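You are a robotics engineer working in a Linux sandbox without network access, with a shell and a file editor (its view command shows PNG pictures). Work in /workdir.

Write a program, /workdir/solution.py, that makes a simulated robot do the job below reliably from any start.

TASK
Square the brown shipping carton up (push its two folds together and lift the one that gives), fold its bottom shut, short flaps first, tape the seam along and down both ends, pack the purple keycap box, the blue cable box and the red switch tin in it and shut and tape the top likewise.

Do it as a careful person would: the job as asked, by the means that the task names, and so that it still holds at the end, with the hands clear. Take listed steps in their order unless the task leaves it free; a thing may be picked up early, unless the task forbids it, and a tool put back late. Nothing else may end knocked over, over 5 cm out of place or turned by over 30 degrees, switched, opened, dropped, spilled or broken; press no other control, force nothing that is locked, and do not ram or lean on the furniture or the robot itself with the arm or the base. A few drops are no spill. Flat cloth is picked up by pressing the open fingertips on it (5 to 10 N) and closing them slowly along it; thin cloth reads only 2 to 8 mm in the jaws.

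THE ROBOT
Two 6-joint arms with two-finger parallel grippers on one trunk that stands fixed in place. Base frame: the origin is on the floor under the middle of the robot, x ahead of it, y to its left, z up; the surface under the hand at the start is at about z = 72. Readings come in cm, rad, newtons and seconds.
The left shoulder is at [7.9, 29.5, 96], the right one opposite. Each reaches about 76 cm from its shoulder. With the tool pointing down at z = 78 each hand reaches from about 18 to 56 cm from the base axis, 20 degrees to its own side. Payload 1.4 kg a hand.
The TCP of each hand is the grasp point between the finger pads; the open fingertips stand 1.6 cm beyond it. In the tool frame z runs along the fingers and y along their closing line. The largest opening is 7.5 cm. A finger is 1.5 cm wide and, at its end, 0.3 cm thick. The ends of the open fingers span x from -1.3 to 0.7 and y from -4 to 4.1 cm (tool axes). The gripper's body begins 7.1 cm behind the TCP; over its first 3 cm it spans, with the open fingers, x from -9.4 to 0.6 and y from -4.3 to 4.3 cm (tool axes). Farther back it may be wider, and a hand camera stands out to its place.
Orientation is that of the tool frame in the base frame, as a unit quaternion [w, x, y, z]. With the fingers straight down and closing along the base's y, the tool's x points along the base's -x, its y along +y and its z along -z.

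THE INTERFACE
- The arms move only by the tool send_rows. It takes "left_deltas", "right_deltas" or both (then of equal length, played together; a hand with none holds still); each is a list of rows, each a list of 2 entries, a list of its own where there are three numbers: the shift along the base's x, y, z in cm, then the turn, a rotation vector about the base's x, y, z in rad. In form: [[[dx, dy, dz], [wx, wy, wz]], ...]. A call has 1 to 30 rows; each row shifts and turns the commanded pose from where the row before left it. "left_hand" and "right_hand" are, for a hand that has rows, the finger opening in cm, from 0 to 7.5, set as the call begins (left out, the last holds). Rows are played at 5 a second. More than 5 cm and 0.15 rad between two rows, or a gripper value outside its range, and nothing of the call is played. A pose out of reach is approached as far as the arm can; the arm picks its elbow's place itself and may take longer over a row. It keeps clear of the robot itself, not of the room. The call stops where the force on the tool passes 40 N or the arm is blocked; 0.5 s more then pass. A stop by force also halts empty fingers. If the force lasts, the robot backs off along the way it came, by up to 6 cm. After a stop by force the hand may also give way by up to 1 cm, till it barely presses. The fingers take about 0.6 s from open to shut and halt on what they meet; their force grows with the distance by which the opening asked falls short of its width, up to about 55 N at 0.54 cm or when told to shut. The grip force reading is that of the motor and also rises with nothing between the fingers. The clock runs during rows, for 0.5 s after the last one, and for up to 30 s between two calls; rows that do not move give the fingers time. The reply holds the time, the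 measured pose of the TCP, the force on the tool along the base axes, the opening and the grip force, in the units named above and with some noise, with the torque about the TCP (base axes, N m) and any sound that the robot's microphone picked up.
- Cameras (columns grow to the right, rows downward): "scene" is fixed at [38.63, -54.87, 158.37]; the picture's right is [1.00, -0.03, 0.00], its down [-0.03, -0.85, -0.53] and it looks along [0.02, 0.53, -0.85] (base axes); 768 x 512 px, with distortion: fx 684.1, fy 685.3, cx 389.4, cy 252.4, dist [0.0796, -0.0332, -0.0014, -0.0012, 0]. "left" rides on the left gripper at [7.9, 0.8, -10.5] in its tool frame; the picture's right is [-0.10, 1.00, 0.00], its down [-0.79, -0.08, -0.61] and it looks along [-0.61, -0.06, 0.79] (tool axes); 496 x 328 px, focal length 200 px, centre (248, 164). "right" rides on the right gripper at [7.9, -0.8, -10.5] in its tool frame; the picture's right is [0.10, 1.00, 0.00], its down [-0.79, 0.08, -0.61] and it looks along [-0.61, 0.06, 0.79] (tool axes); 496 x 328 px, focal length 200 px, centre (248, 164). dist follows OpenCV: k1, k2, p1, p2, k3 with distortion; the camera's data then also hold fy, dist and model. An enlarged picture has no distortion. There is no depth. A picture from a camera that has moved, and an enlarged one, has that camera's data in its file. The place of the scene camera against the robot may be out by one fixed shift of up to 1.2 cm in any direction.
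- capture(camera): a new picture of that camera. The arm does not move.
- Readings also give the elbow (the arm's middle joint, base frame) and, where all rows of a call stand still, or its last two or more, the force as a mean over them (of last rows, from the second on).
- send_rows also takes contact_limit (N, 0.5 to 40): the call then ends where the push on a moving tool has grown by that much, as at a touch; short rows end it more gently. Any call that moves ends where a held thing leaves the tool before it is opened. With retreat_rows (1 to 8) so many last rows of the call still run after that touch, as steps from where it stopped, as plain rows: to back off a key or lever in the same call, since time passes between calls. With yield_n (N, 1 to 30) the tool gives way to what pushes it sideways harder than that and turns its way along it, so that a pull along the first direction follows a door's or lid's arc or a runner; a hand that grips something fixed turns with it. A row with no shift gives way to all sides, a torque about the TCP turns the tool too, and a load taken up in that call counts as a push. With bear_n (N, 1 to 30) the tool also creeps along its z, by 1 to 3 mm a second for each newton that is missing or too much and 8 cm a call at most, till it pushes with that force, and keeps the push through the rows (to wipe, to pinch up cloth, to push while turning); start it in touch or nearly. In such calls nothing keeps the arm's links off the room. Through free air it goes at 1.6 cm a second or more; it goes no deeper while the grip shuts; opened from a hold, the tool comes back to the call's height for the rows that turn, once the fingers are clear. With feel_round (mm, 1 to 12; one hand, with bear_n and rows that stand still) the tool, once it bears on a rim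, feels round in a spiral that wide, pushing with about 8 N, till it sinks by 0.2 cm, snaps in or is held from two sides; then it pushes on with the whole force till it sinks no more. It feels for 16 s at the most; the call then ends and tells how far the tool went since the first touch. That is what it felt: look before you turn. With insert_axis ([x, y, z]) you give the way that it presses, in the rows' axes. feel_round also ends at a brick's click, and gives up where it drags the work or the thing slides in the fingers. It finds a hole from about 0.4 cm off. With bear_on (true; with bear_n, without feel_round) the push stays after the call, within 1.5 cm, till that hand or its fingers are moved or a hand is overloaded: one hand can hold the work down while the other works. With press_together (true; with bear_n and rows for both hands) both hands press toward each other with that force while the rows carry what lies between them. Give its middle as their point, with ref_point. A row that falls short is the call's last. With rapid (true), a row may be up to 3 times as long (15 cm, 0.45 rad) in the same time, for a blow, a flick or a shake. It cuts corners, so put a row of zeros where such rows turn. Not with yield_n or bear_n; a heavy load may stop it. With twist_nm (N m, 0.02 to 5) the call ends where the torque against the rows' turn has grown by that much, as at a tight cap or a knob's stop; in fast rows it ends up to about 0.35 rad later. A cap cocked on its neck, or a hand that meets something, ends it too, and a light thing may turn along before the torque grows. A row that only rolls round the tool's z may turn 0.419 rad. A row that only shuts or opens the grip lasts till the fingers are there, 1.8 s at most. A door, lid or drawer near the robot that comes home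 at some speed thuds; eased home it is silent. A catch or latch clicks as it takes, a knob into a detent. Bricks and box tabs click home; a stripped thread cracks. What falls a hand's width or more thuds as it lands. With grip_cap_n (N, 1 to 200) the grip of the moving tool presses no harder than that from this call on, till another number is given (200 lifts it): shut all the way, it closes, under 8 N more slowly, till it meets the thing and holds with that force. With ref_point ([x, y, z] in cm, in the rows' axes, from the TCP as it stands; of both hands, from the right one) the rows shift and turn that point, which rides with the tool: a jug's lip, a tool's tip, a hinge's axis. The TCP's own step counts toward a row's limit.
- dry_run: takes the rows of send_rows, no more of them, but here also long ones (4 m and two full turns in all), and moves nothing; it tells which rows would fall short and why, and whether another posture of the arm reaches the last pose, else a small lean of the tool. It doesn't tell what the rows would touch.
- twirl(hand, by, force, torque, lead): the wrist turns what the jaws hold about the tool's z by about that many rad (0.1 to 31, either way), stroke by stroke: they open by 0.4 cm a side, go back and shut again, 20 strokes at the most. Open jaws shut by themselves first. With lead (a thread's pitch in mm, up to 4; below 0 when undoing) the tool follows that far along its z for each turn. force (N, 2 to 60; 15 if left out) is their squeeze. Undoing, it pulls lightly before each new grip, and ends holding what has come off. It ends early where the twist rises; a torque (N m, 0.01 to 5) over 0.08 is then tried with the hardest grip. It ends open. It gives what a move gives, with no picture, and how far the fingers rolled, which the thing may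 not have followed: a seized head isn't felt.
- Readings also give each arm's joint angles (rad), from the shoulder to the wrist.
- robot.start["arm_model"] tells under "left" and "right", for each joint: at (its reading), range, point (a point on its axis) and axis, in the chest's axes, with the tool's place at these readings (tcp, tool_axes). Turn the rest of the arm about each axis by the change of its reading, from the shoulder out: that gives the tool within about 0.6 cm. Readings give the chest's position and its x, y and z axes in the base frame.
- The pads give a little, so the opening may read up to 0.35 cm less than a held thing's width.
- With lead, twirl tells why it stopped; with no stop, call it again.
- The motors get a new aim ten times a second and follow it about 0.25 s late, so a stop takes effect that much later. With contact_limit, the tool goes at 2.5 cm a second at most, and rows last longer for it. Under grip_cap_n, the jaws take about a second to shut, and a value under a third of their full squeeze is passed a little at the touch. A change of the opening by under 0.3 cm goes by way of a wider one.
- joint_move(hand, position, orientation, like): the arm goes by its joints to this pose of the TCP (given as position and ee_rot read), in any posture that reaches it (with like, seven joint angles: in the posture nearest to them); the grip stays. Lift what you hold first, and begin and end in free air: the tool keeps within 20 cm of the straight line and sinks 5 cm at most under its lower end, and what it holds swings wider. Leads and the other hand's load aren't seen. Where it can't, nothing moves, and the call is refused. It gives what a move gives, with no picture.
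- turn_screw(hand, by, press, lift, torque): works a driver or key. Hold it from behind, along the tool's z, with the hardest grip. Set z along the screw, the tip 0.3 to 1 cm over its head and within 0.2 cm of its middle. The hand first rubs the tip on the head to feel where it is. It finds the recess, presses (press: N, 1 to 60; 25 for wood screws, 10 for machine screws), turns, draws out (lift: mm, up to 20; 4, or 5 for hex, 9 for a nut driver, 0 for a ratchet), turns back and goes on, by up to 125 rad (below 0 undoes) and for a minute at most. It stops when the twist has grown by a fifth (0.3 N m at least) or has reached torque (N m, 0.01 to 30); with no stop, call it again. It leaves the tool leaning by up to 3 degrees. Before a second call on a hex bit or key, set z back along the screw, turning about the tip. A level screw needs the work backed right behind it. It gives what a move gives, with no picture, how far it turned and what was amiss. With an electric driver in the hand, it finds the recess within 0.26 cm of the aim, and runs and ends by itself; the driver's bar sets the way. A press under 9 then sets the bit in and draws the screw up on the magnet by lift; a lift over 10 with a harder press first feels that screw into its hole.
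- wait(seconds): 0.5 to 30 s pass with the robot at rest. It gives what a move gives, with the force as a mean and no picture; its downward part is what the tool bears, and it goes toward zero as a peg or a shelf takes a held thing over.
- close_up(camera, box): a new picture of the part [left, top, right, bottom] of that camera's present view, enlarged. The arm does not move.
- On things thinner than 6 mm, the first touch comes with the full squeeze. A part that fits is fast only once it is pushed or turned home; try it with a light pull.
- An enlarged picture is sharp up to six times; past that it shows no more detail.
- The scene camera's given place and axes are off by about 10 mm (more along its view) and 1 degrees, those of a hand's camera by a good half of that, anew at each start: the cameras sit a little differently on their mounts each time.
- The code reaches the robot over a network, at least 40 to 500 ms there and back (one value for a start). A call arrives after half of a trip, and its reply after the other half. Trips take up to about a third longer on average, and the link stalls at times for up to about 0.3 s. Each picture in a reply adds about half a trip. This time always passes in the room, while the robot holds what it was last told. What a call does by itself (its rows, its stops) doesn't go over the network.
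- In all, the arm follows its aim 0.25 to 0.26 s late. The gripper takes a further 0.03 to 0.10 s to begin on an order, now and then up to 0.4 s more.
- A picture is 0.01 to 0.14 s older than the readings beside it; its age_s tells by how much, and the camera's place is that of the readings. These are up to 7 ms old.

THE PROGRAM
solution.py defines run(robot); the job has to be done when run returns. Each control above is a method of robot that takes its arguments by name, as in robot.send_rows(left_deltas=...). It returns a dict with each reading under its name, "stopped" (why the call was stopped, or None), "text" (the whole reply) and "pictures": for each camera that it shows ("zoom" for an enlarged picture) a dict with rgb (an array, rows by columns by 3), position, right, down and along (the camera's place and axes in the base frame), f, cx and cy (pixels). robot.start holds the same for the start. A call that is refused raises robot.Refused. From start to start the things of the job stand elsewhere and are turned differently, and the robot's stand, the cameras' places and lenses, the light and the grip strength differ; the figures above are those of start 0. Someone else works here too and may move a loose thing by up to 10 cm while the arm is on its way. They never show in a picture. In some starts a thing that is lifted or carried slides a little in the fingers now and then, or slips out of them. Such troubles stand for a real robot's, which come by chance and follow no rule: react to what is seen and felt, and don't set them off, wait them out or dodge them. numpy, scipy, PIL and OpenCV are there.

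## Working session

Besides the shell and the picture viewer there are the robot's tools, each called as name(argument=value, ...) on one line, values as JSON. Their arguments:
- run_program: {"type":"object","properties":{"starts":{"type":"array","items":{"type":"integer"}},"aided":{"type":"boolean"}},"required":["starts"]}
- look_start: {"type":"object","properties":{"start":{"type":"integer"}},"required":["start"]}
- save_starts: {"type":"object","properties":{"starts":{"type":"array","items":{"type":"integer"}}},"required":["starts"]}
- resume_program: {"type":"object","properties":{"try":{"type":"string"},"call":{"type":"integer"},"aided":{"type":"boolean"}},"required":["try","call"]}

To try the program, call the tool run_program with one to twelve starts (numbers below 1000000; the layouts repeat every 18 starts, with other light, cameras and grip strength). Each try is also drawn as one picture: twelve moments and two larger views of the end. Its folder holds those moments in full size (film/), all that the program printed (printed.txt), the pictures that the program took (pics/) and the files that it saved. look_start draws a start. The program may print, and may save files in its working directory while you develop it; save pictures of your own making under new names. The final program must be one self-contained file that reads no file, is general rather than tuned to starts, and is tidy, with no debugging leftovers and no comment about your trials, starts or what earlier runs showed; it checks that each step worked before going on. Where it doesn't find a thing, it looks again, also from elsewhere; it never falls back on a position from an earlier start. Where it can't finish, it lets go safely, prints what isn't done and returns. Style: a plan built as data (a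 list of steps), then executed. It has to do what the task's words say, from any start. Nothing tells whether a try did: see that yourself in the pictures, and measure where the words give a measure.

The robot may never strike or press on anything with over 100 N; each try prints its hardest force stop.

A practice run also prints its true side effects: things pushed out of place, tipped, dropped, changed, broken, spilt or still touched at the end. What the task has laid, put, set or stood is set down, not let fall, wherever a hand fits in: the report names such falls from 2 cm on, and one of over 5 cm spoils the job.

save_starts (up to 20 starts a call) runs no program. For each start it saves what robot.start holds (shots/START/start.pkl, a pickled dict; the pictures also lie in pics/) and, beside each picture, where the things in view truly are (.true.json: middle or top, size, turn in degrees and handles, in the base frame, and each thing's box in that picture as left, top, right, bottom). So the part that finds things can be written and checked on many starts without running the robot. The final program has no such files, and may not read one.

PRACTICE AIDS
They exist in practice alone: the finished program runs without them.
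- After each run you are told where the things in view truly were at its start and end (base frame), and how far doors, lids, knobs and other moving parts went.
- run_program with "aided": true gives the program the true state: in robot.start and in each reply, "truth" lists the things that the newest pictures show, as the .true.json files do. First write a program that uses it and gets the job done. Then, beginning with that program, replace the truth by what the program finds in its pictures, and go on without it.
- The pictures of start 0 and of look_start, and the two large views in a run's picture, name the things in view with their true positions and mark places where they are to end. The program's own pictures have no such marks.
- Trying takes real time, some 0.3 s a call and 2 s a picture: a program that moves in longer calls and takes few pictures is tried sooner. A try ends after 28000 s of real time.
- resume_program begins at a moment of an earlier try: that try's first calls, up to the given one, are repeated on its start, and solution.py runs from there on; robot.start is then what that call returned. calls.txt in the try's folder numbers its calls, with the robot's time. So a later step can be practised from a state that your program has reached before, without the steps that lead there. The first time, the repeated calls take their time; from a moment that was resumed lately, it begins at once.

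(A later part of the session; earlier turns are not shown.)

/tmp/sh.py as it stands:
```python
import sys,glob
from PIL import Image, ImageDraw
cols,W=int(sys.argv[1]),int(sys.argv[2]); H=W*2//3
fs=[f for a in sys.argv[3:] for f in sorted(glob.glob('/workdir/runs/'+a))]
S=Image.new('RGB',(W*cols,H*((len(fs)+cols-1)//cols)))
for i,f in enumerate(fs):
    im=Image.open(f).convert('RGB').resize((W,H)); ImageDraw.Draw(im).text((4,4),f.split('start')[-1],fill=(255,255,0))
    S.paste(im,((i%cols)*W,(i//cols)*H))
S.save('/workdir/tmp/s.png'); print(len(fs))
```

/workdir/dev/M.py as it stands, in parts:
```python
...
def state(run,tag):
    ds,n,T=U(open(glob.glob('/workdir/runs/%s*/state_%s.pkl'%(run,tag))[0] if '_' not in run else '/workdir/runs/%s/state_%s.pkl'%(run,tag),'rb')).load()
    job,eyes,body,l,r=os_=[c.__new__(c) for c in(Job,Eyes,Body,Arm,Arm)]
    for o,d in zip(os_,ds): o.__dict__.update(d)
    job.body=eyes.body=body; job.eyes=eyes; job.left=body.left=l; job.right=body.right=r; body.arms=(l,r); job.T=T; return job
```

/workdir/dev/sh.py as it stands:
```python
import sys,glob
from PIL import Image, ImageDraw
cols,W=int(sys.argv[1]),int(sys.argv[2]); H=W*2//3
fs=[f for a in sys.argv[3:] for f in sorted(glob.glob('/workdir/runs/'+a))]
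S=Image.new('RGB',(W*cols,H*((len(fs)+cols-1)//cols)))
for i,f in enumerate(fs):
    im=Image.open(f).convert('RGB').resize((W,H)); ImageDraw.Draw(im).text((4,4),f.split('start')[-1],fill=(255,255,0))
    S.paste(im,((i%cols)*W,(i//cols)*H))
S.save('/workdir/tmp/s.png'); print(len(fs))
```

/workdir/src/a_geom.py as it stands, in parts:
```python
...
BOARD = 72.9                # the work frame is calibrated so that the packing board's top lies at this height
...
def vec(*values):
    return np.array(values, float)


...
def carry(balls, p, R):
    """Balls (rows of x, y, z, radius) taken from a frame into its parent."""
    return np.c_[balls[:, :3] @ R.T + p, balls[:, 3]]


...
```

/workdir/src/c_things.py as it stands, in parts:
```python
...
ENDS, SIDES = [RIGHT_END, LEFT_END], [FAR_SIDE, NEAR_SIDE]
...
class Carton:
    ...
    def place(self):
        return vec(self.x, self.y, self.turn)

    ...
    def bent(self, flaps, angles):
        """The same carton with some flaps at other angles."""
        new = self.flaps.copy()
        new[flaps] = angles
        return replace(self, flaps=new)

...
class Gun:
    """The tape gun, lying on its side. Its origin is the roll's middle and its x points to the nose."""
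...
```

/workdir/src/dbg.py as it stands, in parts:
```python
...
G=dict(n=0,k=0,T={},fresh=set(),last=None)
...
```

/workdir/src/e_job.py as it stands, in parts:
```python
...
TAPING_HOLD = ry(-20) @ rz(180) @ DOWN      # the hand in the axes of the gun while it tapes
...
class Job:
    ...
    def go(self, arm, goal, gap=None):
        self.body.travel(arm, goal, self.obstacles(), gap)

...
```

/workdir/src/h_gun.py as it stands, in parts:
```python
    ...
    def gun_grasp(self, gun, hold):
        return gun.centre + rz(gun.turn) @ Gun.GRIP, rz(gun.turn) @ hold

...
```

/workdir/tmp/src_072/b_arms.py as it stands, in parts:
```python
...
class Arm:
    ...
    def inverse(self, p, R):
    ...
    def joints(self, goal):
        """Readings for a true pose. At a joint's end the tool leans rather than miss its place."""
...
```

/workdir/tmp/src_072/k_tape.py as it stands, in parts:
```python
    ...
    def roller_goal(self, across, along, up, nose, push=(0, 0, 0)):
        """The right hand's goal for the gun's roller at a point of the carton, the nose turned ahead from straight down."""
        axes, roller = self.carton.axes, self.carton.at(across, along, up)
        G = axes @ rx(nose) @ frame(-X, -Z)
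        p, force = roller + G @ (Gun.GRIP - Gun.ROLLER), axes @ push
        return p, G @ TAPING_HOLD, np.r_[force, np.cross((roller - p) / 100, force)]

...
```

View /workdir/tmp/s.png

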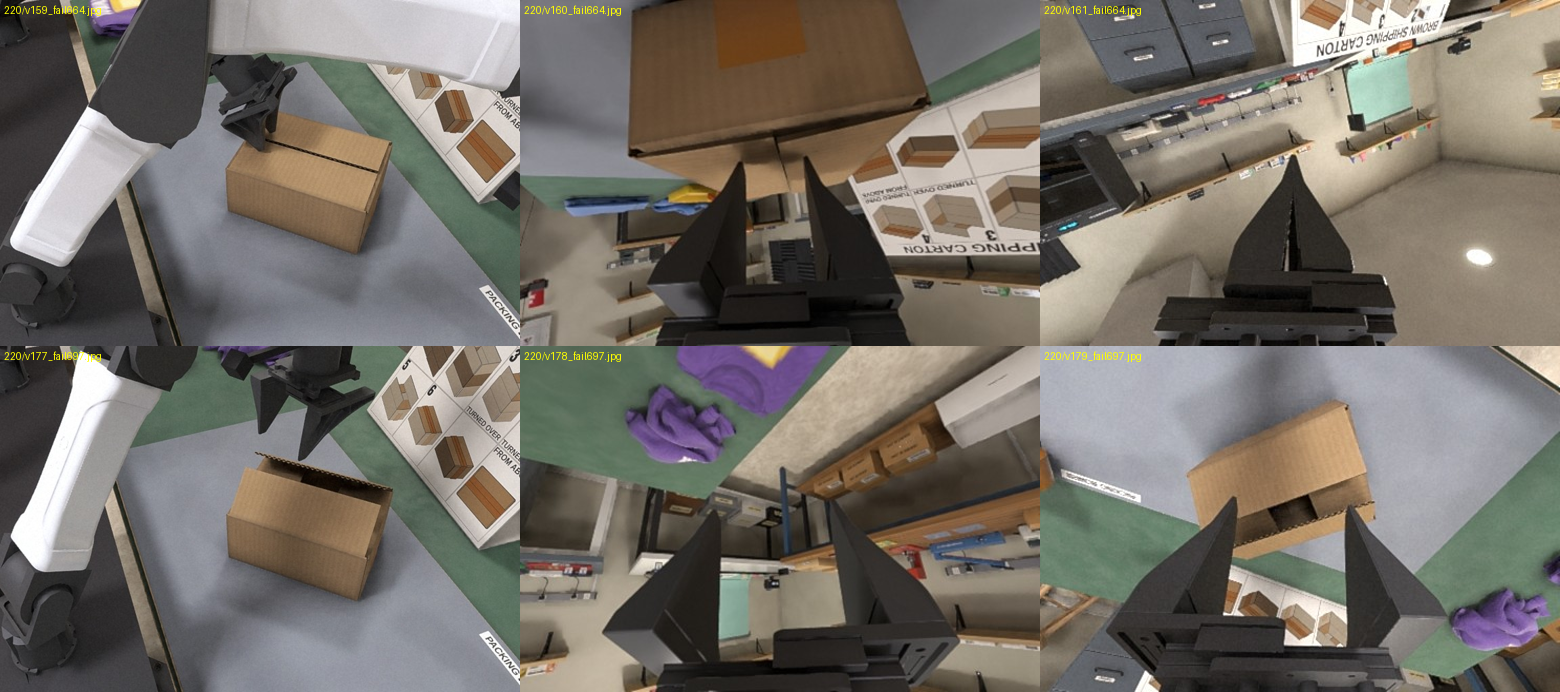

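```bash
cd /workdir; ls runs/077_start220 | grep -E "^v1(6[2-9]|7[0-6])" | tr '\n' ' '; python3 dev/sh.py 3 520 '077_start220/v16[7-9]*' '077_start220/v17[0-1]*' '077_start220/film/11*'; cat src/b_arms.py | sed -n 150,318p
```

```text
v162_c681.jpg v163_c681.jpg v164_c681.jpg v165_c681.jpg v166_tape.jpg v167_tape.jpg v168_tape.jpg v169_tape.jpg v170_tape.jpg v171_tape.jpg v172_tape.jpg v173_tape.jpg v174_tape.jpg v175_tape.jpg v176_tape.jpg 6
    def choose_rest(self, eye):
        """Choose a posture out at the side that hides little of the work from a camera."""
        rays = np.mgrid[22:63:4, -46:39:4, BOARD:BOARD + 21:20].reshape(3, -1).T - eye
        rays /= np.linalg.norm(rays, axis=1, keepdims=True)

        def hidden(q):
            balls = self.balls(q)
            return (np.linalg.norm(np.cross(rays[:, None], balls[:, :3] - eye), axis=2) < balls[:, 3] + 2).any(1).mean()
        self.rest = min((vec(self.sign * swing, *fold, 0, 0) for swing in (.8, 1.1, 1.4, 1.6)
                         for fold in ((-.25, 1.65, 1.15), (.1, 2.1, .5), (.45, 1.7, .3), (-.5, 2.4, .1))),
                        key=lambda q: hidden(q) + abs(q[0]) / 30)


class Body:
    """Both arms, moved together through the robot's calls."""

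    def __init__(self, robot):
        self.robot = robot
        self.left, self.right = self.arms = Arm('left', 1), Arm('right', -1)
        self.note(robot.start)
        for arm in self.arms:
            arm.sync()
            arm.command = arm.pose
            arm.choose_rest(vec(*robot.start['pictures']['scene']['position']))

    def note(self, reply):
        for arm in self.arms:
            if arm.name + '_position' in reply:
                R = Rotation.from_quat(np.roll(reply[arm.name + '_ee_rot'], -1)).as_matrix()
                arm.read = arm.inverse(vec(*reply[arm.name + '_position']), R)
                arm.gap = reply[arm.name + '_finger_gap']
        return reply

    def call(self, name, **arguments):
        return self.note(getattr(self.robot, name)(**arguments))

    def other(self, arm):
        return self.right if arm is self.left else self.left

    def play(self, paths, grips=None, **options):
        """Send lists of commanded poses, one list for each moving arm."""
        rows = {arm: [arm.command] for arm in paths}
        for poses in zip(*paths.values()):
            last = [rows[arm][-1] for arm in paths]
            n = 1 + int(max(max(norm(b[0] - a[0]) / 4.8, norm(rotvec(b[1] @ a[1].T)) / .145)
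                            for a, b in zip(last, poses)))
            for arm, a, b in zip(paths, last, poses):
                rows[arm] += [between(a, b, (i + 1) / n) for i in range(n)]
        options.update({arm.name + '_hand': float(gap) for arm, gap in (grips or {}).items()})
        for arm, poses in rows.items():
            options[arm.name + '_deltas'] = [[(b[0] - a[0]).tolist(), rotvec(b[1] @ a[1].T).tolist()]
                                             for a, b in zip(poses, poses[1:31])]
        reply = self.call('send_rows', **options)
        text, stopped = reply['text'], reply['stopped']
        ended = re.search(r'(?:stopped in|as far as the arm can:) rows? (\d+)', text)
        done = int(ended.group(1)) if ended else 30
        for arm, poses in rows.items():
            arm.command = arm.chain(arm.read)[2] if stopped else poses[min(done, len(poses) - 1)]
            if arm.name + ' hand out of reach' in text:
                arm.command = between(poses[done - 1], arm.command, .3)
                self.reset(arm)
        emptied = [arm for arm in self.arms if f'({arm.name} hand): the held thing left' in text]
        let_go = emptied and not any(arm.load for arm in emptied)
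        short = any(float(cm) > 1 or float(rad) > .1 for cm, rad in re.findall(r'short by ([\d.]+) cm and ([\d.]+) rad', text))
        if short or stopped and not let_go:
            for arm in paths:
                arm.sync()
            for arm in emptied:
                arm.load = None
            raise (Blocked if 'blocked' in text else Trouble)(stopped or 'a move fell short')
        rest = {arm: poses[done + 1:] for arm, poses in rows.items()}
        if any(rest.values()):
            self.play(rest)

    def reset(self, arm):
        """Bring an arm's commanded pose back to its measured one."""
        p, R = arm.chain(arm.read)[2]
        with suppress(self.robot.Refused):
            self.call('joint_move', hand=arm.name, position=p.tolist(),
                      orientation=np.roll(Rotation.from_matrix(R).as_quat(), 1).tolist())
            arm.command = p, R

    def move(self, goals, grips=None, step=3., turn=6.5, hold=1, **options):
        """Go straight through goals (one or a list for each arm), by at most so much a row."""
        goals = {arm: goal if isinstance(goal, list) else [goal] for arm, goal in goals.items()}
        for arm in grips or {}:
            goals.setdefault(arm, [(*arm.want, arm.push)])
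        paths = {arm: [] for arm in goals}
        for i in range(max(map(len, goals.values()))):
            legs = {}
            for arm, way in goals.items():
                p, R, *push = way[min(i, len(way) - 1)]
                legs[arm] = arm.want, (p, R), arm.push, np.r_[(*push, np.zeros(6))][:6]
            n = max(max(norm(b[0] - a[0]) / step, np.degrees(norm(rotvec(b[1] @ a[1].T))) / turn, norm(g - f) / 2.5)
                    for a, b, f, g in legs.values())
            shares = np.linspace(0, 1, int(n - 1e-6) + 2)[1:]
            for arm, (a, b, f, g) in legs.items():
                paths[arm] += [arm.aim(between(a, b, t), f + (g - f) * t) for t in shares]
        self.play({arm: path + path[-1:] * hold for arm, path in paths.items()}, grips, **options)

    def both(self, stages, **pace):
        """Move both arms through stages, each of which has a goal for either arm."""
        self.move({arm: [stage[arm] for stage in stages] for arm in self.arms}, **pace)

    def grip(self, arm, gap):
        self.move({}, {arm: gap}, hold=4)

    def shut(self, arm, squeeze=200):
        self.move({}, {arm: 0}, hold=6, grip_cap_n=squeeze)

    def settle(self, *arms):
        """Take out what the joints' friction has left of a move in free air."""
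        off = [arm for arm in arms if norm(arm.pose[0] - arm.place(arm.q)[0]) > .2]
        for arm in off:
            miss = arm.q - arm.read
            large = np.abs(miss) > vec(2, 2, 2, 4, 4, 4) / 1000
            arm.slip = np.where(large, np.sign(miss), arm.slip)
            arm.bias = np.clip(arm.bias + large * miss * .8, -arm.friction, arm.friction)
        if off:
            self.play({arm: [arm.aim(arm.want, arm.push)] * 2 for arm in off})

    def room(self, arm, q, boxes, gap=None):
        return self.clearances(arm, q, boxes, gap).min()

    def clearances(self, arm, q, boxes, gap=None):
        """An arm's clearance from each of some boxes, from the chest, from its own upper arm and from the other arm."""
        *hand, wrist, forearm, upper = arm.parts(q, gap)
        balls = np.vstack([*hand, wrist, forearm, upper])
        return np.r_[box_gap(balls, boxes, 0), box_gap(balls[:-len(upper)], CHEST),
                     ball_gap(np.vstack(hand), upper) - 1, self.apart(arm, q, balls)]

    def apart(self, arm, q, balls=None):
        """How much nearer an arm may come to the other one."""
        other = self.other(arm)
        return ball_gap(arm.balls(q) if balls is None else balls, other.balls(other.q)) - 4

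    def travel(self, arm, goal, boxes, gap=None):
        """Go to a pose by the joints, round whatever is in the way."""
        start, end = arm.q, arm.joints(goal)
        wide = max(arm.gap, gap or 0)
        grips = None if gap is None or abs(gap - arm.gap) < .15 else {arm: gap}
        if norm(end - start) < .02 and not grips:
            return
        first, last = (self.clearances(arm, q, boxes, wide) - .3 for q in (start, end))

        def spread(way, pace):
            return np.vstack([np.linspace(a, b, int(np.abs((b - a) * (2, 2, 2, 1, 1, 1)).max() / pace) + 2)[1:]
                              for a, b in zip(way, way[1:])])

        def clear(way):
            steps = spread(way, .08)
            return all((self.clearances(arm, q, boxes, wide)
                        > np.minimum(first + 4 * norm(q - start), last + 4 * norm(q - end)).clip(max=2)).all()
                       for q in np.vstack([steps[2::5], steps]))
        rng = np.random.default_rng(0)
        for attempt in range(400):
            way = [start, end]
            if attempt:
                reach = min(.25 + attempt / 80, 1)
                lift = vec(0, -.7, 0, 0, 0, 0) * rng.random() + rng.normal(size=6) * vec(.25, .15, .3, .4, .3, .3)
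                way[1:1] = [np.clip(start + (end - start) * t + (lift + rng.normal(size=6) * .1) * reach, *arm.limits())
                            for t in (rng.uniform(0, .4), rng.uniform(.6, 1))]
            if clear(way):
                arm.bias = np.zeros(6)
                path = [arm.aim(arm.place(q), np.zeros(6)) for q in spread(way, .13)]
                return self.play({arm: path + path[-1:]}, grips)
        raise Trouble(f'no free way for the {arm.name} arm')
```

View /workdir/tmp/s.png

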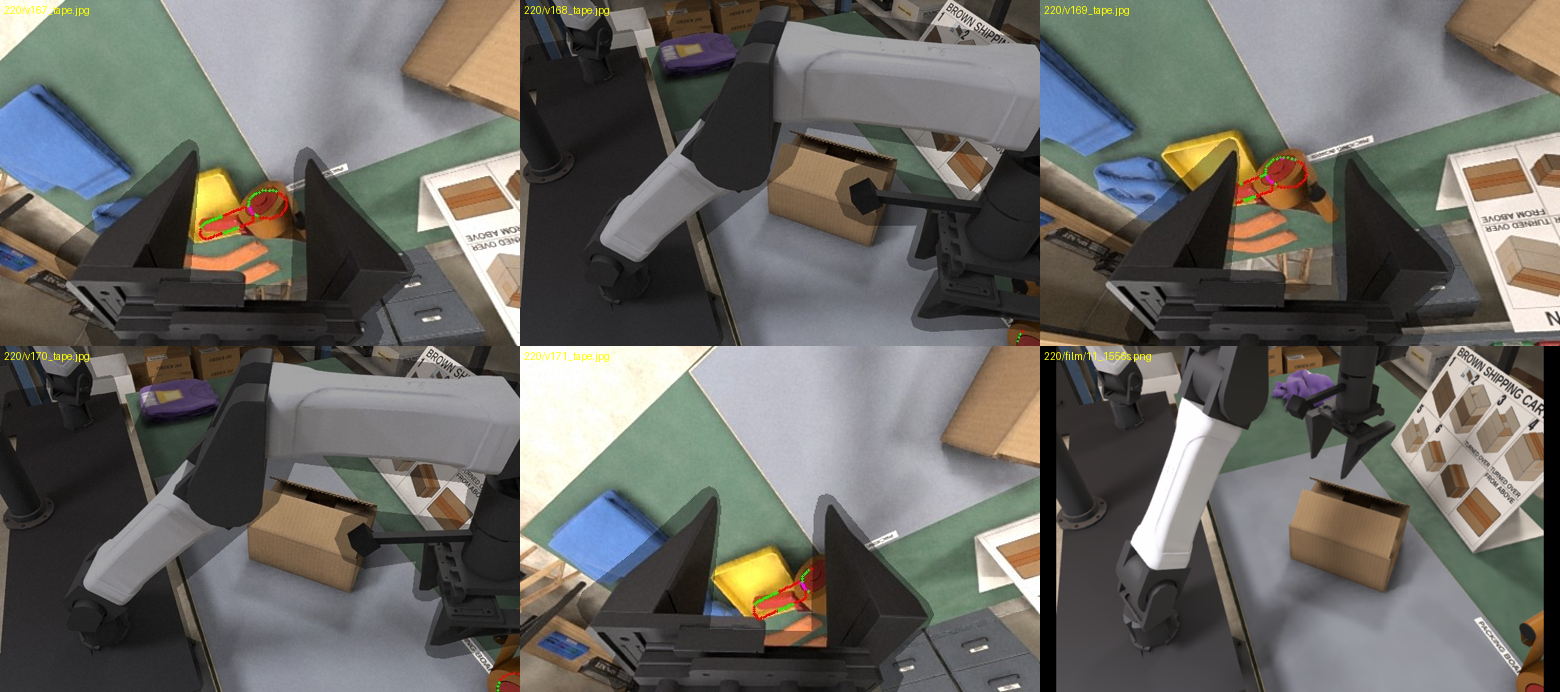

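```bash
cd /workdir; cat dev/M.py; sed -n 1,149p src/b_arms.py; sed -n 1,131p src/e_job.py
```

```text
import runpy,json,glob,numpy as np,io,pickle
_M=runpy.run_path('/workdir/solution.py'); g=_M['run'].__globals__; globals().update({k:v for k,v in g.items() if not k.startswith('__')})
def qof(f):
    j=json.load(open(f)); s=1 if 'left' in f else -1; a=Arm('a',s)
    C=frame(vec(*j['along']),vec(*j['right'])); T=frame(vec(-.61,-.06*s,.79),vec(-.1*s,1,0)); R=C@T.T
    a.gap=7.5; return a,a.inverse(vec(*j['position'])-R@(7.9,.8*s,-10.5),R)
def state(run,tag):
    ds,n,T=U(open(glob.glob('/workdir/runs/%s*/state_%s.pkl'%(run,tag))[0] if '_' not in run else '/workdir/runs/%s/state_%s.pkl'%(run,tag),'rb')).load()
    job,eyes,body,l,r=os_=[c.__new__(c) for c in(Job,Eyes,Body,Arm,Arm)]
    for o,d in zip(os_,ds): o.__dict__.update(d)
    job.body=eyes.body=body; job.eyes=eyes; job.left=body.left=l; job.right=body.right=r; body.arms=(l,r); job.T=T; return job
# ---------------------------------------------------------------- arms

LOW = vec(-2.58, -1.53, .7, -1.533, -1.533, -2.055)
HIGH = vec(2.58, 2.05, 3.05, 1.533, 1.533, 2.055)
STIFFNESS = vec(80, 80, 80, 10, 10, 10)             # N m per rad
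MOST_LAG = .48                                      # a joint that lags by more counts as blocked
CHEST = stack([((4, 0, 88), np.eye(3), (12, 42.5, 2))])


def hand_parts(gap):
    """The gripper as groups of balls in the tool frame; each group spans a convex part."""
    def finger(side, *corners):
        return [(x, side * (gap / 2 + y), z, .2) for x, z, thick in corners for y in (.2, thick - .2)]
    ends = (.5, 1.4, .4), (-.5, 1.4, .4), (.5, -.5, .7), (-2.3, -.5, .7), (.5, -2.3, 1), (-4, -2.3, 1)
    knee = (.5, -4.2, 1.8), (-3, -4.2, 1.8), (-5.8, -4.2, 1.8)
    root = (.5, -6.3, 2.6), (-3, -6.3, 2.6), (-6.3, -6.3, 2.6), (-9.6, -6.1, 2.6)
    parts = [finger(side, *knee, *rest) for side in (1, -1) for rest in (ends, root)]
    parts.append([(x, y, -8.1, 1.1) for x in (-.5, -3.2, -6, -8.7) for y in (-3.5, 0, 3.5)])
    parts.append([(-4.5, 0, z, 2.9) for z in (-11, -14)])
    parts.append([(x, 0, -12.5, .7) for x in (0, 2, 4, 6)] + [(8.9, 0, -12.3, 2)])
    return [np.array(part) for part in parts]


class Arm:
    """One arm's kinematics and commanded state. Joint angles are those that the motors read."""

    def __init__(self, name, sign):
        self.name, self.sign = name, sign
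        self.base = vec(6, 30 * sign, 96)
        self.zero, self.shift, self.mount = np.zeros(6), np.zeros(3), np.zeros(6)
        self.friction = vec(7, 21, 17, 13, 9, 11) / 1000
        self.load = None                            # weight, its centre and its balls, in the tool frame
        self.read = self.q = self.command = self.want = self.gap = self.rest = None
        self.slip, self.bias, self.push = np.zeros(6), np.zeros(6), np.zeros(6)

    def chain(self, q, shift=0):
        """Points and axes of the six joints, and the tool's pose."""
        q = np.degrees(q)
        turret = rz(q[0])
        upper, fore, wrist = (turret @ ry(a) for a in (q[1], q[1] + q[2] - 90, q[1] + q[2] + q[3] - 90))
        R = wrist @ rz(q[4]) @ rx(q[5]) @ ry(90)
        points = np.cumsum([self.base + shift, turret[:, 0] * 2, upper[:, 2] * 26.4, fore @ (24.5, 0, 6),
                            wrist[:, 0] * 7.4, np.zeros(3)], axis=0)
        axes = np.array([Z, *[turret[:, 1]] * 3, wrist[:, 2], R[:, 2]])
        return points, axes, (points[5] + R @ (4.4, 0, 16.63), R)

    def inverse(self, p, R):
        w = p - R @ (4.4, 0, 16.63) - self.base
        M = rz(-bearing(w)) @ R @ ry(-90)
        pitch = (np.arctan2(-M[2, 0], M[0, 0]) + 2) % (2 * np.pi) - 2
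        out, up = np.hypot(w[0], w[1]) - 2 - 7.4 * np.cos(pitch), w[2] + 7.4 * np.sin(pitch)
        upper, fore = 26.4, np.hypot(24.5, 6)
        bend = np.arccos(np.clip((out ** 2 + up ** 2 - upper ** 2 - fore ** 2) / (2 * upper * fore), -1, 1))
        shoulder = np.arctan2(out, up) - np.arctan2(fore * np.sin(bend), upper + fore * np.cos(bend))
        elbow = bend + np.arctan2(6, 24.5)
        return vec(np.arctan2(w[1], w[0]), shoulder, elbow, pitch + np.pi / 2 - shoulder - elbow,
                   np.arcsin(np.clip(M[1, 0], -1, 1)), np.arctan2(-M[1, 2], M[1, 1]))

    def place(self, q):
        """Where the tool truly is at these readings."""
        return self.chain(q + self.zero, self.shift)[2]

    def jacobian(self, q, at=None):
        points, axes, (p, _) = self.chain(q + self.zero, self.shift)
        return np.c_[np.cross(axes, ((p if at is None else at) - points) / 100), axes].T

    def limits(self):
        return np.maximum(LOW, LOW - .03 - self.zero), np.minimum(HIGH, HIGH + .03 - self.zero)

    def margin(self, goal):
        """How far the joints stay from their ends at a pose; below zero it is out of reach."""
        q = self.inverse(goal[0] - self.shift, goal[1]) - self.zero
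        low, high = self.limits()
        return min((q - low).min(), (high - q).min())

    def joints(self, goal):
        """Readings for a true pose. At a joint's end the tool leans rather than miss its place."""
        p, R = goal[:2]
        low, high = self.limits()
        free = self.inverse(p - self.shift, R) - self.zero
        q = np.clip(free, low, high)
        weight = vec(1, 1, 1, .02, .02, .02)
        for _ in range(8 if (q != free).any() else 0):
            now = self.place(q)
            miss = np.r_[(p - now[0]) / 100, rotvec(R @ now[1].T)] * weight
            system = np.vstack([self.jacobian(q) * weight[:, None], np.eye(6) * .005])
            q = q + lsq_linear(system, np.r_[miss, np.zeros(6)], (low - q - 1e-9, high - q + 1e-9), method='bvls').x
        return q

    def parts(self, q, gap=None):
        """Hand, links and load as groups of balls."""
        points, axes, pose = self.chain(q + self.zero, self.shift)
        _, shoulder, elbow, wrist, yoke, _ = points
        ridge = elbow + unit(np.cross(wrist - elbow, axes[1])) * 6
        links = [[(*yoke, 3.8), (*(yoke + axes[4] * 6.5), 4), (*wrist, 4.5)],
                 [(*p, 3.5) for p in np.linspace(wrist, ridge, 6)],
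                 [(*p, 4.5) for p in np.linspace(shoulder, elbow, 6)] + [(*ridge, 4.5)]]
        tool = hand_parts(self.gap if gap is None else gap) + ([self.load[2]] if self.load else [])
        return [carry(part, *pose) for part in tool] + [np.array(link) for link in links]

    def balls(self, q, gap=None):
        return np.vstack(self.parts(q, gap))

    def weight(self, R):
        """The wrench that bears the load."""
        if not self.load:
            return np.zeros(6)
        return np.r_[Z, np.cross(R @ self.load[1] / 100, Z)] * self.load[0]

    def aim(self, pose, push):
        """The command that brings the soft joints to a pose against friction, load and the wanted push."""
        q = self.joints(pose)
        self.slip = np.clip(self.slip + (q - self.q) / .004, -1, 1)
        self.q, self.want, self.push = q, pose, push
        lead = self.slip * self.friction + self.bias + self.jacobian(q).T @ (push + self.weight(pose[1])) / STIFFNESS
        return self.chain(np.clip(q + lead, LOW, HIGH))[2]

    def felt(self, at):
        """The force that the tool puts on the world at a point, from the lag of the joints."""
        torque = (self.lag - self.slip * self.friction / 2) * STIFFNESS
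        torque -= self.jacobian(self.read).T @ self.weight(self.pose[1])
        trust = 1 / (self.friction * STIFFNESS)
        return np.linalg.lstsq(self.jacobian(self.read, at)[:3].T * trust[:, None], torque * trust, rcond=None)[0]

    def sync(self):
        """Take the measured pose as the wanted one."""
        self.q, self.want = self.read, self.pose
        self.slip, self.bias, self.push = np.zeros(6), np.zeros(6), np.zeros(6)

    def by(self, shift, turn=np.eye(3)):
        return self.want[0] + shift, turn @ self.want[1]

    @property
    def pose(self):
        return self.place(self.read)

    @property
    def lag(self):
        return self.inverse(*self.command) - self.read

    @property
    def tip(self):
        p, R = self.pose
        return p + 1.6 * R[:, 2]

    @property
    def away(self):
        return self.place(self.rest)

# ---------------------------------------------------------------- the job

SHELF = vec(38, 28, BOARD)          # round here the things to pack wait, clear of the work on the carton
FOLD_AT = 44, -10, 2                # x, y and turn of the carton for folding its flaps
PACK_AT = 38.5, -1, -4              # the same for packing
OUT_OF_THE_WAY = (43, -8, 0), (42, -16, 10), (46, -2, 0), (36, -12, 0), (35, 5, 0)      # the same to get at an item beside it
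TAPING_HOLD = ry(-20) @ rz(180) @ DOWN      # the hand in the axes of the gun while it tapes
ITEMS = (Item('purple keycap box', 'purple', (11.5, 5.2, 3.), -6.),
         Item('blue cable box', 'blue', (9., 5., 3.6), 6.),
         Item('red switch tin', 'red', (5.2, 5.2, 4.2), 0.))
BARE_BOTTOM = .18                   # so much less of the tin's outline is red when it stands on its lid


class Job:
    """What is known of the things, and the steps that work on them."""

    def __init__(self, robot):
        self.body = Body(robot)
        self.eyes = Eyes(self.body)
        self.left, self.right = self.body.arms
        self.board = self.carton = self.bare = self.taken_from = self.on_its_way = self.gun_home = self.gun_hold = None
        self.shapes = []                            # what else the carton may look like if the present step fails
        self.handled = set()                        # names of the items that have been in a hand and may have fallen over
        self.gun = Gun(None, None, 0)
        self.items = {item.name: replace(item) for item in ITEMS}

    # ---- getting about

    def obstacles(self, floor=BOARD + 6, but=''):
        """The carton, all that lies on the table, and whatever stands behind the board."""
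        boxes = [(vec(60, 0, floor - 50), np.eye(3), (100, 200, 50))]
        if self.board is not None:
            axes = rz(self.board[2])
            behind = vec(*self.board[:2], BOARD) + axes @ (X * 25 + ry(25) @ (10, 0, 15))
            boxes += [(behind, axes @ ry(25), (10, 24, 15))] + self.carton.boxes()
        things = [thing for thing in (self.gun, *self.items.values()) if thing.x is not None and thing.name != but]
        return stack(boxes + [box for thing in things for box in thing.bulk()])

    def go(self, arm, goal, gap=None):
        self.body.travel(arm, goal, self.obstacles(), gap)

    def stand_back(self):
        for arm in sorted(self.body.arms, key=lambda arm: -arm.pose[0][2]):
            self.go(arm, arm.away)

    # ---- calibration

    def viewpoints(self, arm, target, count):
        """Postures that see the target with the wrist in as many different positions as can be."""
        rng, boxes, options = np.random.default_rng(1), self.obstacles(BOARD + 11), []
        for _ in range(4000):
            q = rng.uniform((-1.2, -.2, .7, -.2, -1.2, -1.9), (1.2, 1, 2.3, 1.4, 1.2, 1.9))
            R = arm.place(q)[1]
            pose = target - R @ (Eyes.SIGHT * rng.uniform(27, 36) + Eyes.LENS), R
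            if (R @ Eyes.SIGHT)[2] < -.45 and arm.margin(pose) > .12 and len(options) < 150:
                q = arm.joints(pose)
                if self.body.room(arm, q, boxes) > 2:
                    options.append(q)
        chosen, information = [], np.eye(15)

        def gain(q):
            J, R = arm.jacobian(q), arm.place(q)[1]
            rows = np.block([[J[:3] * 1.75, np.eye(3), R, np.zeros((3, 3))], [J[3:], np.zeros((3, 6)), R]])
            return rows.T @ rows * 25
        for _ in range(min(count, len(options))):
            chosen.append(max(options, key=lambda q: np.linalg.slogdet(information + gain(q))[1]))
            information = information + gain(chosen[-1])
        return sorted(chosen, key=lambda q: q[5])

    def find_flat(self, picture):
        """The rough x, y and turn of the flat carton in a picture; failing that, the hands look as well."""
        pictures, middle = [picture], vec(42, -15, BOARD)
        for arm in None, *self.body.arms:
            if arm:
                pictures.append(self.peer(arm, middle + Y * arm.sign * 10))
                self.go(arm, arm.away)
            self.eyes.learn_grey(pictures, middle)
            card = plan_view(pictures, 'card', middle, 60, BOARD + 1)
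            score, *place = match(card, middle, rectangle(24.8, 36, 3), range(-60, 120, 3))
            if score > .5:
                return place
        raise Trouble('no flat carton in sight')

    def calibrate(self):
        """Find board and flat carton, and from many views of them the errors of joints and cameras."""
        body, eyes = self.body, self.eyes
        rest = {arm: arm.read for arm in body.arms}
        self.stand_back()
        pictures = [eyes.scene()]
        x, y, turn = self.find_flat(pictures[0])
        middle = vec(x, y, BOARD)
        plan = np.maximum(*(plan_view(pictures, tone, middle, 52, BOARD) for tone in ('board', 'card')))
        board = match(plan, middle, rectangle(44, 76, 5), range(-12, 13, 2))[1:]

        def model(x):
            self.carton = Carton(*(x[:2] + rz(x[2])[:2, 1] * 7.5), x[2])
            self.board, eyes.scene_error = x[3:6], x[6:12] + np.r_[eyes.overview.given[1][2] * x[12], 0, 0, 0]
            for arm, errors in zip(body.arms, x[13:].reshape(2, 15)):
                arm.zero, arm.mount = np.radians(errors[:6]), errors[9:]
                arm.shift = errors[6:9] + Z * x[12] + arm.chain(rest[arm])[2][0] - arm.chain(rest[arm] + arm.zero)[2][0]
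            return self.carton.boxes(), board_rim(*self.board), [eyes.true_pose(picture) for picture in fitted]
        guess = np.r_[x, y, turn, board, np.zeros(37)]
        arm_spread = [.6, .6, .8, 4, 1.7, .7] + [.4] * 3 + [.4, .4, .6, .5, .5, .5]
        spread = np.diag([2, 2, 3, 2.5, 3, 3, .9, .9, 1.3, .8, .8, .8, .3] + arm_spread * 2)
        fitted = pictures
        state = fit_edges(model, guess, spread, fitted)
        model(state.x)
        views = []
        for arm in body.arms:
            lags = [arm.friction]
            for q in self.viewpoints(arm, self.carton.centre, 8):
                self.body.travel(arm, arm.place(q), self.obstacles(BOARD + 9), 7.5)
                lags.append(arm.lag * arm.slip)
                views.append(eyes.hand(arm))
            arm.friction = np.clip(np.mean(lags, axis=0), .003, .03)
            self.go(arm, arm.away)
        eyes.learn_grey(views, vec(*self.board[:2], BOARD))
        for picture in views:
            fitted = [picture]
            fit = fit_edges(model, state.x, state.spread * 1.15, fitted, spans=(36, 8), pitch=1.5)
            if fit.share > .6:
                state, pictures = fit, pictures + [picture]
        fitted = pictures
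        fit = fit_edges(model, guess, spread, fitted, spans=(8, 6), start=state.x)
        model(fit.x)
        DEBUG_CAL(self, fit, pictures)
        if fit.share < .6 or min(sum(p.camera == arm.name for p in pictures) for arm in body.arms) < 4:
            raise Trouble('the cameras do not agree on where the carton lies')
        for arm in body.arms:
            arm.want = arm.place(arm.q)
```

```bash
cd /workdir; cat > /tmp/p.py <<'E'
import sys; sys.path.insert(0,'dev')
from M import *
np.set_printoptions(precision=2,suppress=True,linewidth=160)
job=state('077_start220',21); r=job.right; l=job.left; body=job.body
print(job.gun, job.board)
job.carton=replace(job.carton,x=45.2,y=-16,turn=45).bent(ENDS+SIDES,90)
hold=TAPING_HOLD
r.load = 4.2, (vec(-.25, -1.3, 0) - Gun.GRIP) @ hold, carry(Gun.BALLS, -Gun.GRIP @ hold, hold.T); r.gap=2.1
l.q=l.rest
def show(qs):
    for q in qs:
        p,R=r.place(q); G=R@hold.T; c=p-G@Gun.GRIP; b=carry(Gun.BALLS,c,G)
        print(q,c,'nose',G[:,0],'low %.1f'%((b[:,2]-b[:,3]).min()-BOARD))
def play(paths,grips=None): show([r.inverse(*x) for x in paths[r]][::3]); print()
body.play=play
p,R=job.gun_grasp(job.gun,hold); r.q=r.joints((p+Z*12.5,R)); show([r.q])
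job.go(r,job.roller_goal(0,-15.5,-6.3,15))
r.q=r.joints(job.roller_goal(0,14,7,-20)); show([r.q]); job.go(r,(p+Z*10,R))
E
python3 /tmp/p.py
```

```text
Gun(x=np.float64(44.05981500269873), y=np.float64(-50.21570140788159), turn=np.float64(44.10909764366945), lean=array([-0.01,  0.  ,  0.  ])) [ 41.72 -18.21  -0.47]
[-0.91  0.71  1.36  1.09  0.3   1.38] [ 44.06 -50.22  88.29] nose [0.72 0.7  0.  ] low 12.4
[-0.87  0.62  1.29  1.04  0.44  1.26] [ 46.99 -49.    94.78] nose [0.58 0.81 0.08] low 18.1
[-0.75  0.47  1.17  0.85  0.57  0.9 ] [ 49.85 -46.19 103.36] nose [ 0.18  0.97 -0.19] low 25.2
[-0.63  0.52  1.16  0.64  0.68  0.54] [ 53.08 -44.38 100.35] nose [-0.12  0.86 -0.49] low 21.8
[-0.5   0.54  1.15  0.42  0.79  0.16] [ 58.43 -43.28  99.73] nose [-0.18  0.55 -0.82] low 19.9
[-0.38  0.59  1.23  0.22  0.91 -0.18] [ 63.24 -39.6   96.24] nose [-0.1   0.27 -0.96] low 13.3
[-0.27  0.71  1.41  0.09  1.07 -0.44] [ 63.06 -31.82  86.28] nose [-0.12  0.19 -0.97] low 2.7

[ 0.97 -0.42  2.23  0.07 -0.31 -0.32] [ 36.76  -7.56 101.13] nose [ 0.24 -0.24 -0.94] low 14.8
[ 0.9  -0.4   2.17  0.02 -0.29 -0.27] [ 39.02  -7.06 103.88] nose [ 0.25 -0.15 -0.96] low 17.6
[ 0.72 -0.33  2.1   0.07 -0.22 -0.09] [ 41.7   -9.57 102.56] nose [ 0.1  -0.05 -0.99] low 17.0
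[ 0.55 -0.26  2.03  0.12 -0.16  0.08] [ 44.15 -12.39 101.53] nose [-0.03  0.08 -1.  ] low 17.1
[ 0.37 -0.19  1.96  0.17 -0.09  0.26] [ 46.41 -15.53 100.88] nose [-0.11  0.25 -0.96] low 17.7
[ 0.17 -0.07  1.87  0.29 -0.01  0.46] [ 47.42 -19.59  98.01] nose [-0.23  0.43 -0.87] low 16.5
[-0.02  0.05  1.79  0.42  0.07  0.65] [ 48.   -23.75  95.99] nose [-0.25  0.65 -0.72] low 16.5
[-0.22  0.17  1.7   0.55  0.16  0.84] [ 48.46 -28.19  94.84] nose [-0.15  0.84 -0.52] low 16.6
[-0.41  0.3   1.61  0.68  0.24  1.02] [ 48.9  -33.26  94.38] nose [ 0.06  0.95 -0.31] low 16.6
[-0.61  0.42  1.53  0.8   0.33  1.2 ] [ 49.1  -39.33  94.29] nose [ 0.33  0.94 -0.1 ] low 17.0
[-0.8   0.61  1.44  0.95  0.37  1.32] [ 47.12 -45.83  90.69] nose [0.58 0.81 0.03] low 14.2
[-0.92  0.74  1.38  1.04  0.39  1.4 ] [ 45.15 -50.06  88.24] nose [0.73 0.68 0.09] low 12.0
```

```bash
cd /workdir; grep -n "class Picture" -A72 src/d_vision.py; grep -n "class Eyes" -A75 src/d_vision.py; grep -n "^def disc" -A8 src/*.py;  grep -n "^def carry" -A6 src/*.py; grep -n "def corners" -A6 src/c_things.py; grep -n "def check_grip" -A8 src/*.py; grep -n "def ease" -A10 src/*.py
```

```text
3:class Picture:
4-    """A picture with its camera, maps of how much each pixel is of a colour, and a mask of what the robot does not hide."""
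5-
6-    def __init__(self, camera, shot):
7-        self.camera, self.rgb, self.f = camera, shot['rgb'], shot['f']
8-        self.centre = vec(shot['cx'], shot['cy']) - .5
9-        self.pose = self.given = vec(*shot['position']), frame(shot['along'], vec(*shot['right']))
10-        r, g, b = cv2.split(cv2.GaussianBlur(self.rgb.astype('float32'), (0, 0), .8) + 4)
11-        self.chroma = np.dstack([np.log(r / b), np.log(g / np.sqrt(r * b))])
12-        self.light = np.log((r + g + b) / 3)
13-        self.free = np.ones_like(self.light)
14-        self.tones, self.q = {}, None
15-
16-    def balance(self, grey):
17-        """Make the colour maps, given the chroma of the grey board."""
18-        warm, green = cv2.split(self.chroma - np.float32(grey))
19-        lit = ramp(self.light, 3.2, 3.6)
20-        self.tones = dict(
21-            card=ramp(warm, .12, .45) * ramp(np.abs(green - .1 * warm), .16, .08) * ramp(warm, 1.4, 1.1),
22-            board=ramp(np.hypot(warm / 2, green), .16, .04) * ramp(self.light, 3.7, 4.1),
23-            purple=ramp(green, -.05, -.35) * ramp(np.abs(warm + .2), .5, .3) * lit,
24-            blue=ramp(warm, -.1, -.7) * ramp(green, -.25, -.15) * lit,
25-            red=ramp(green, -.06, -.25) * ramp(warm, .12, .36) * lit,
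26-            bare=ramp(np.abs(warm - .3 * green), .2, .1) * ramp(green, -.1, -.05) * lit)
27-
28-    def project(self, points, pose=None):
29-        eye, R = pose or self.pose
30-        d = (points - eye) @ R
31-        return self.centre + self.f * d[..., :2] / np.maximum(d[..., 2:], .01)
32-
33-    def rays(self, pixels, pose):
34-        return np.c_[(pixels - self.centre) / self.f, np.ones(len(pixels))] @ pose[1].T
35-
36-    @staticmethod
37-    def sample(image, pixels):
38-        grid = np.clip(pixels, -9, 9999).astype('float32').reshape(len(pixels), -1, 2)
39-        return cv2.remap(image, grid[..., 0], grid[..., 1], cv2.INTER_LINEAR).reshape(pixels.shape[:-1])
40-
41-    def hide(self, balls, margin):
42-        depth = (balls[:, :3] - self.pose[0]) @ self.pose[1][:, 2]
43-        balls, depth = balls[depth > balls[:, 3] + 1], depth[depth > balls[:, 3] + 1]
44-        if len(balls):
45-            ring = np.c_[cos(np.arange(8) * 45), sin(np.arange(8) * 45)]
46-            pixels = self.project(balls[:, :3])[:, None] + ring * (self.f * (balls[:, 3] + margin) / depth)[:, None, None]
47-            cv2.fillConvexPoly(self.free, cv2.convexHull(np.clip(pixels, -9999, 9999).reshape(-1, 2).astype('int32')), 0)
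48-
49-
50-def cast(boxes, eye, rays):
51-    """Depth, face normal and box of each ray's first hit; the depth is a million where it hits nothing."""
52-    centres, axes, halves = boxes
53-    start = np.einsum('bi,bij->bj', eye - centres, axes)[:, None]
54-    way = rays @ axes + 1e-9
55-    a, b = (-halves[:, None] - start) / way, (halves[:, None] - start) / way
56-    near = np.minimum(a, b)
57-    depth = near.max(2)
58-    depth = np.where((depth < np.maximum(a, b).min(2)) & (depth > 0), depth, 1e6)
59-    box, ray = depth.argmin(0), np.arange(len(rays))
60-    face = near[box, ray].argmax(1)
61-    return depth[box, ray], -axes[box, :, face] * np.sign(way[box, ray, face])[:, None], box
62-
63-
64-INNER, OUTER, RIM = range(3)                        # an edge within a thing, against the background, of the board
65-
66-
67-def outline(picture, pose, boxes, pitch):
68-    """Visible points on the boxes' outlines: their box, place in it, normal in the picture and kind."""
69-    centres, axes, halves = boxes
70-    eyes = np.einsum('bi,bij->bj', pose[0] - centres, axes)
71-    box, along, places = [], [], []
72-    for k, (eye, half) in enumerate(zip(eyes, halves)):
73-        for a, i, j in (0, 1, 2), (1, 2, 0), (2, 0, 1):
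74-            count = int(2 * half[a] / pitch)
75-            for si, sj in (1, 1), (1, -1), (-1, 1), (-1, -1):
257:class Eyes:
258-    """The three cameras."""
259-    SIGHT = vec(-.38, 0, .925)                      # a hand camera's free line of sight, in the tool frame
260-    LENS = vec(7.9, 0, -10.5)
261-
262-    def __init__(self, body):
263-        self.body = body
264-        self.overview = Picture('scene', body.robot.start['pictures']['scene'])
265-        self.scene_error = np.zeros(6)
266-        self.grey = dict.fromkeys(('scene', 'left', 'right'), (-.03, -.02))
267-
268-    def true_pose(self, picture):
269-        if picture.camera == 'scene':
270-            eye, R = self.overview.given
271-            moved = nudged((eye, R), self.scene_error)
272-            return picture.given[0] + moved[0] - eye, moved[1] @ R.T @ picture.given[1]
273-        arm = getattr(self.body, picture.camera)
274-        (read_p, read_R), (p, R) = arm.chain(picture.q)[2], arm.place(picture.q)
275-        turn = R @ read_R.T
276-        return nudged((p + turn @ (picture.given[0] - read_p), turn @ picture.given[1]), arm.mount)
277-
278-    def develop(self, camera, shot):
279-        picture = Picture(camera, shot)
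280-        if camera != 'scene':
281-            picture.q = getattr(self.body, camera).read
282-        picture.pose = self.true_pose(picture)
283-        picture.balance(self.grey[camera])
284-        picture.hide(np.mgrid[-8:17:4, -42:43:4, 86:91:4, 0:1].reshape(4, -1).T, 1)
285-        for arm in self.body.arms:
286-            for i, part in enumerate(arm.parts(arm.read)):
287-                if arm.name != camera or i != 6:
288-                    picture.hide(part, .45 if arm.name == camera else 1)
289-        return picture
290-
291-    def hand(self, arm):
292-        return self.develop(arm.name, self.body.call('capture', camera=arm.name)['pictures'][arm.name])
293-
294-    def scene(self, at=None, width=60):
295-        """The scene camera's whole view, or so many cm of it round a point."""
296-        size = vec(*self.overview.light.shape[::-1])
297-        middle = half = size / 2
298-        if at is not None:
299-            half = half * min(1, self.overview.f * width / norm(at - self.overview.given[0]) / size[0])
300-            middle = np.clip(self.overview.project(at), half, size - half)
301-        box = np.rint(np.r_[middle - half, middle + half]).astype(int).tolist()
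302-        return self.develop('scene', self.body.call('close_up', camera='scene', box=box)['pictures']['zoom'])
303-
304-    def learn_grey(self, pictures, middle):
305-        """Take each camera's colour cast from the board round a point."""
306-        points = middle + np.mgrid[-16:17, -30:31, 0:1].reshape(3, -1).T
307-        for camera in {picture.camera for picture in pictures}:
308-            own, values = [picture for picture in pictures if picture.camera == camera], []
309-            for picture in own:
310-                pixels = picture.project(points)
311-                warm, green, light, free = (picture.sample(image, pixels) for image in (
312-                    *cv2.split(picture.chroma), picture.light, picture.free))
313-                values.append(np.c_[warm, green][(free > .99) & (abs(warm + .05) < .3) & (abs(green + .02) < .1) & (light > 4.2)])
314-            if sum(map(len, values)) > 50:
315-                self.grey[camera] = np.median(np.vstack(values), axis=0)
316-            for picture in own:
317-                picture.balance(self.grey[camera])
318-
319-    def locate(self, shape, guess, spread, pictures, **options):
320-        """Fit the boxes shape(x) to pictures, allowing for what is left of each camera's error."""
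321-        n = len(guess)
322-        slack = [(.1, .1, .05) if picture.camera == 'scene' else (.2, .2, .3) for picture in pictures]
323-
324-        def model(x):
325-            errors = x[n:].reshape(-1, 3)
326-            return shape(x[:n]), np.zeros((0, 3)), [nudged(picture.pose, vec(a, b, 0, 0, 0, c))
327-                                                    for picture, (a, b, c) in zip(pictures, errors)]
328-        fit = fit_edges(model, np.r_[guess, np.zeros(3 * len(pictures))], np.diag(np.r_[spread, np.ravel(slack)]),
329-                        pictures, **options)
330-        return replace(fit, x=fit.x[:n], spread=np.linalg.norm(fit.spread[:n], axis=1))
331-
332-
src/c_things.py:86:def disc(centre, radius, height):
src/c_things.py-87-    """An upright cylinder as six crossed boxes."""
src/c_things.py-88-    return [(centre, rz(a), (radius * .975, radius * .26, height / 2)) for a in range(0, 180, 30)]
src/c_things.py-89-
src/c_things.py-90-
src/c_things.py-91-@dataclass
src/c_things.py-92-class Item:
src/c_things.py-93-    """A thing to pack: its name, colour and size, where it goes along the carton, and where it was last seen."""
src/c_things.py-94-    name: str
src/a_geom.py:99:def carry(balls, p, R):
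src/a_geom.py-100-    """Balls (rows of x, y, z, radius) taken from a frame into its parent."""
src/a_geom.py-101-    return np.c_[balls[:, :3] @ R.T + p, balls[:, 3]]
src/a_geom.py-102-
src/a_geom.py-103-
src/a_geom.py-104-def stack(boxes):
src/a_geom.py-105-    """Boxes (centre, axes, half size) as three arrays."""
69:    def corners(self):
70-        signs = np.mgrid[-1:2:2, -1:2:2, -1:2:2].reshape(3, -1).T
71-        return np.vstack([centre + (signs * half) @ axes.T for centre, axes, half in self.boxes()])
72-
73-    def boxes(self):
74-        R = spin((*self.lean[1:], 0)) @ self.axes @ ry(-90 * (self.stance == 'lying'))
75-        centre, panels = self.centre, []
src/g_items.py:78:    def check_grip(self, arm, width, name, give=.7):
src/g_items.py-79-        if not -give < arm.gap - width < 1.2:
src/g_items.py-80-            raise Trouble(f'the {name} is not in the hand')
src/g_items.py-81-
src/g_items.py-82-    def shelf_places(self, item):
src/g_items.py-83-        """An item as it would lie at each level, bare place clear of the work, the nearest first."""
src/g_items.py-84-        others = self.obstacles(BOARD - 10, item.name)
src/g_items.py-85-        options = sorted(np.mgrid[26:53:2, 20:46:1.5, 0:360:90].reshape(3, -1).T,
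src/g_items.py-86-                         key=lambda place: norm(place[:2] - (item.x, item.y)) / 3 - abs(place[0] - SHELF[0]))
src/j_flaps.py:8:    def ease(self, arm, goals, boxes, gap):
src/j_flaps.py-9-        """How well an arm keeps from its joints' ends and from boxes along a way."""
src/j_flaps.py-10-        margin = min(map(arm.margin, goals))
src/j_flaps.py-11-        if margin < -.15:
src/j_flaps.py-12-            return margin * 10
src/j_flaps.py-13-        return min(margin * 10, *(self.body.room(arm, arm.joints(goal), boxes, gap) for goal in goals))
src/j_flaps.py-14-
src/j_flaps.py-15-    def on_flap(self, i, angle, reach, shift, R, press=0):
src/j_flaps.py-16-        """Fingertips on a flap at an angle (None: as it stands), so far from its hinge and shifted along that.
src/j_flaps.py-17-
src/j_flaps.py-18-        R is the hand's orientation on the upright flap.
```

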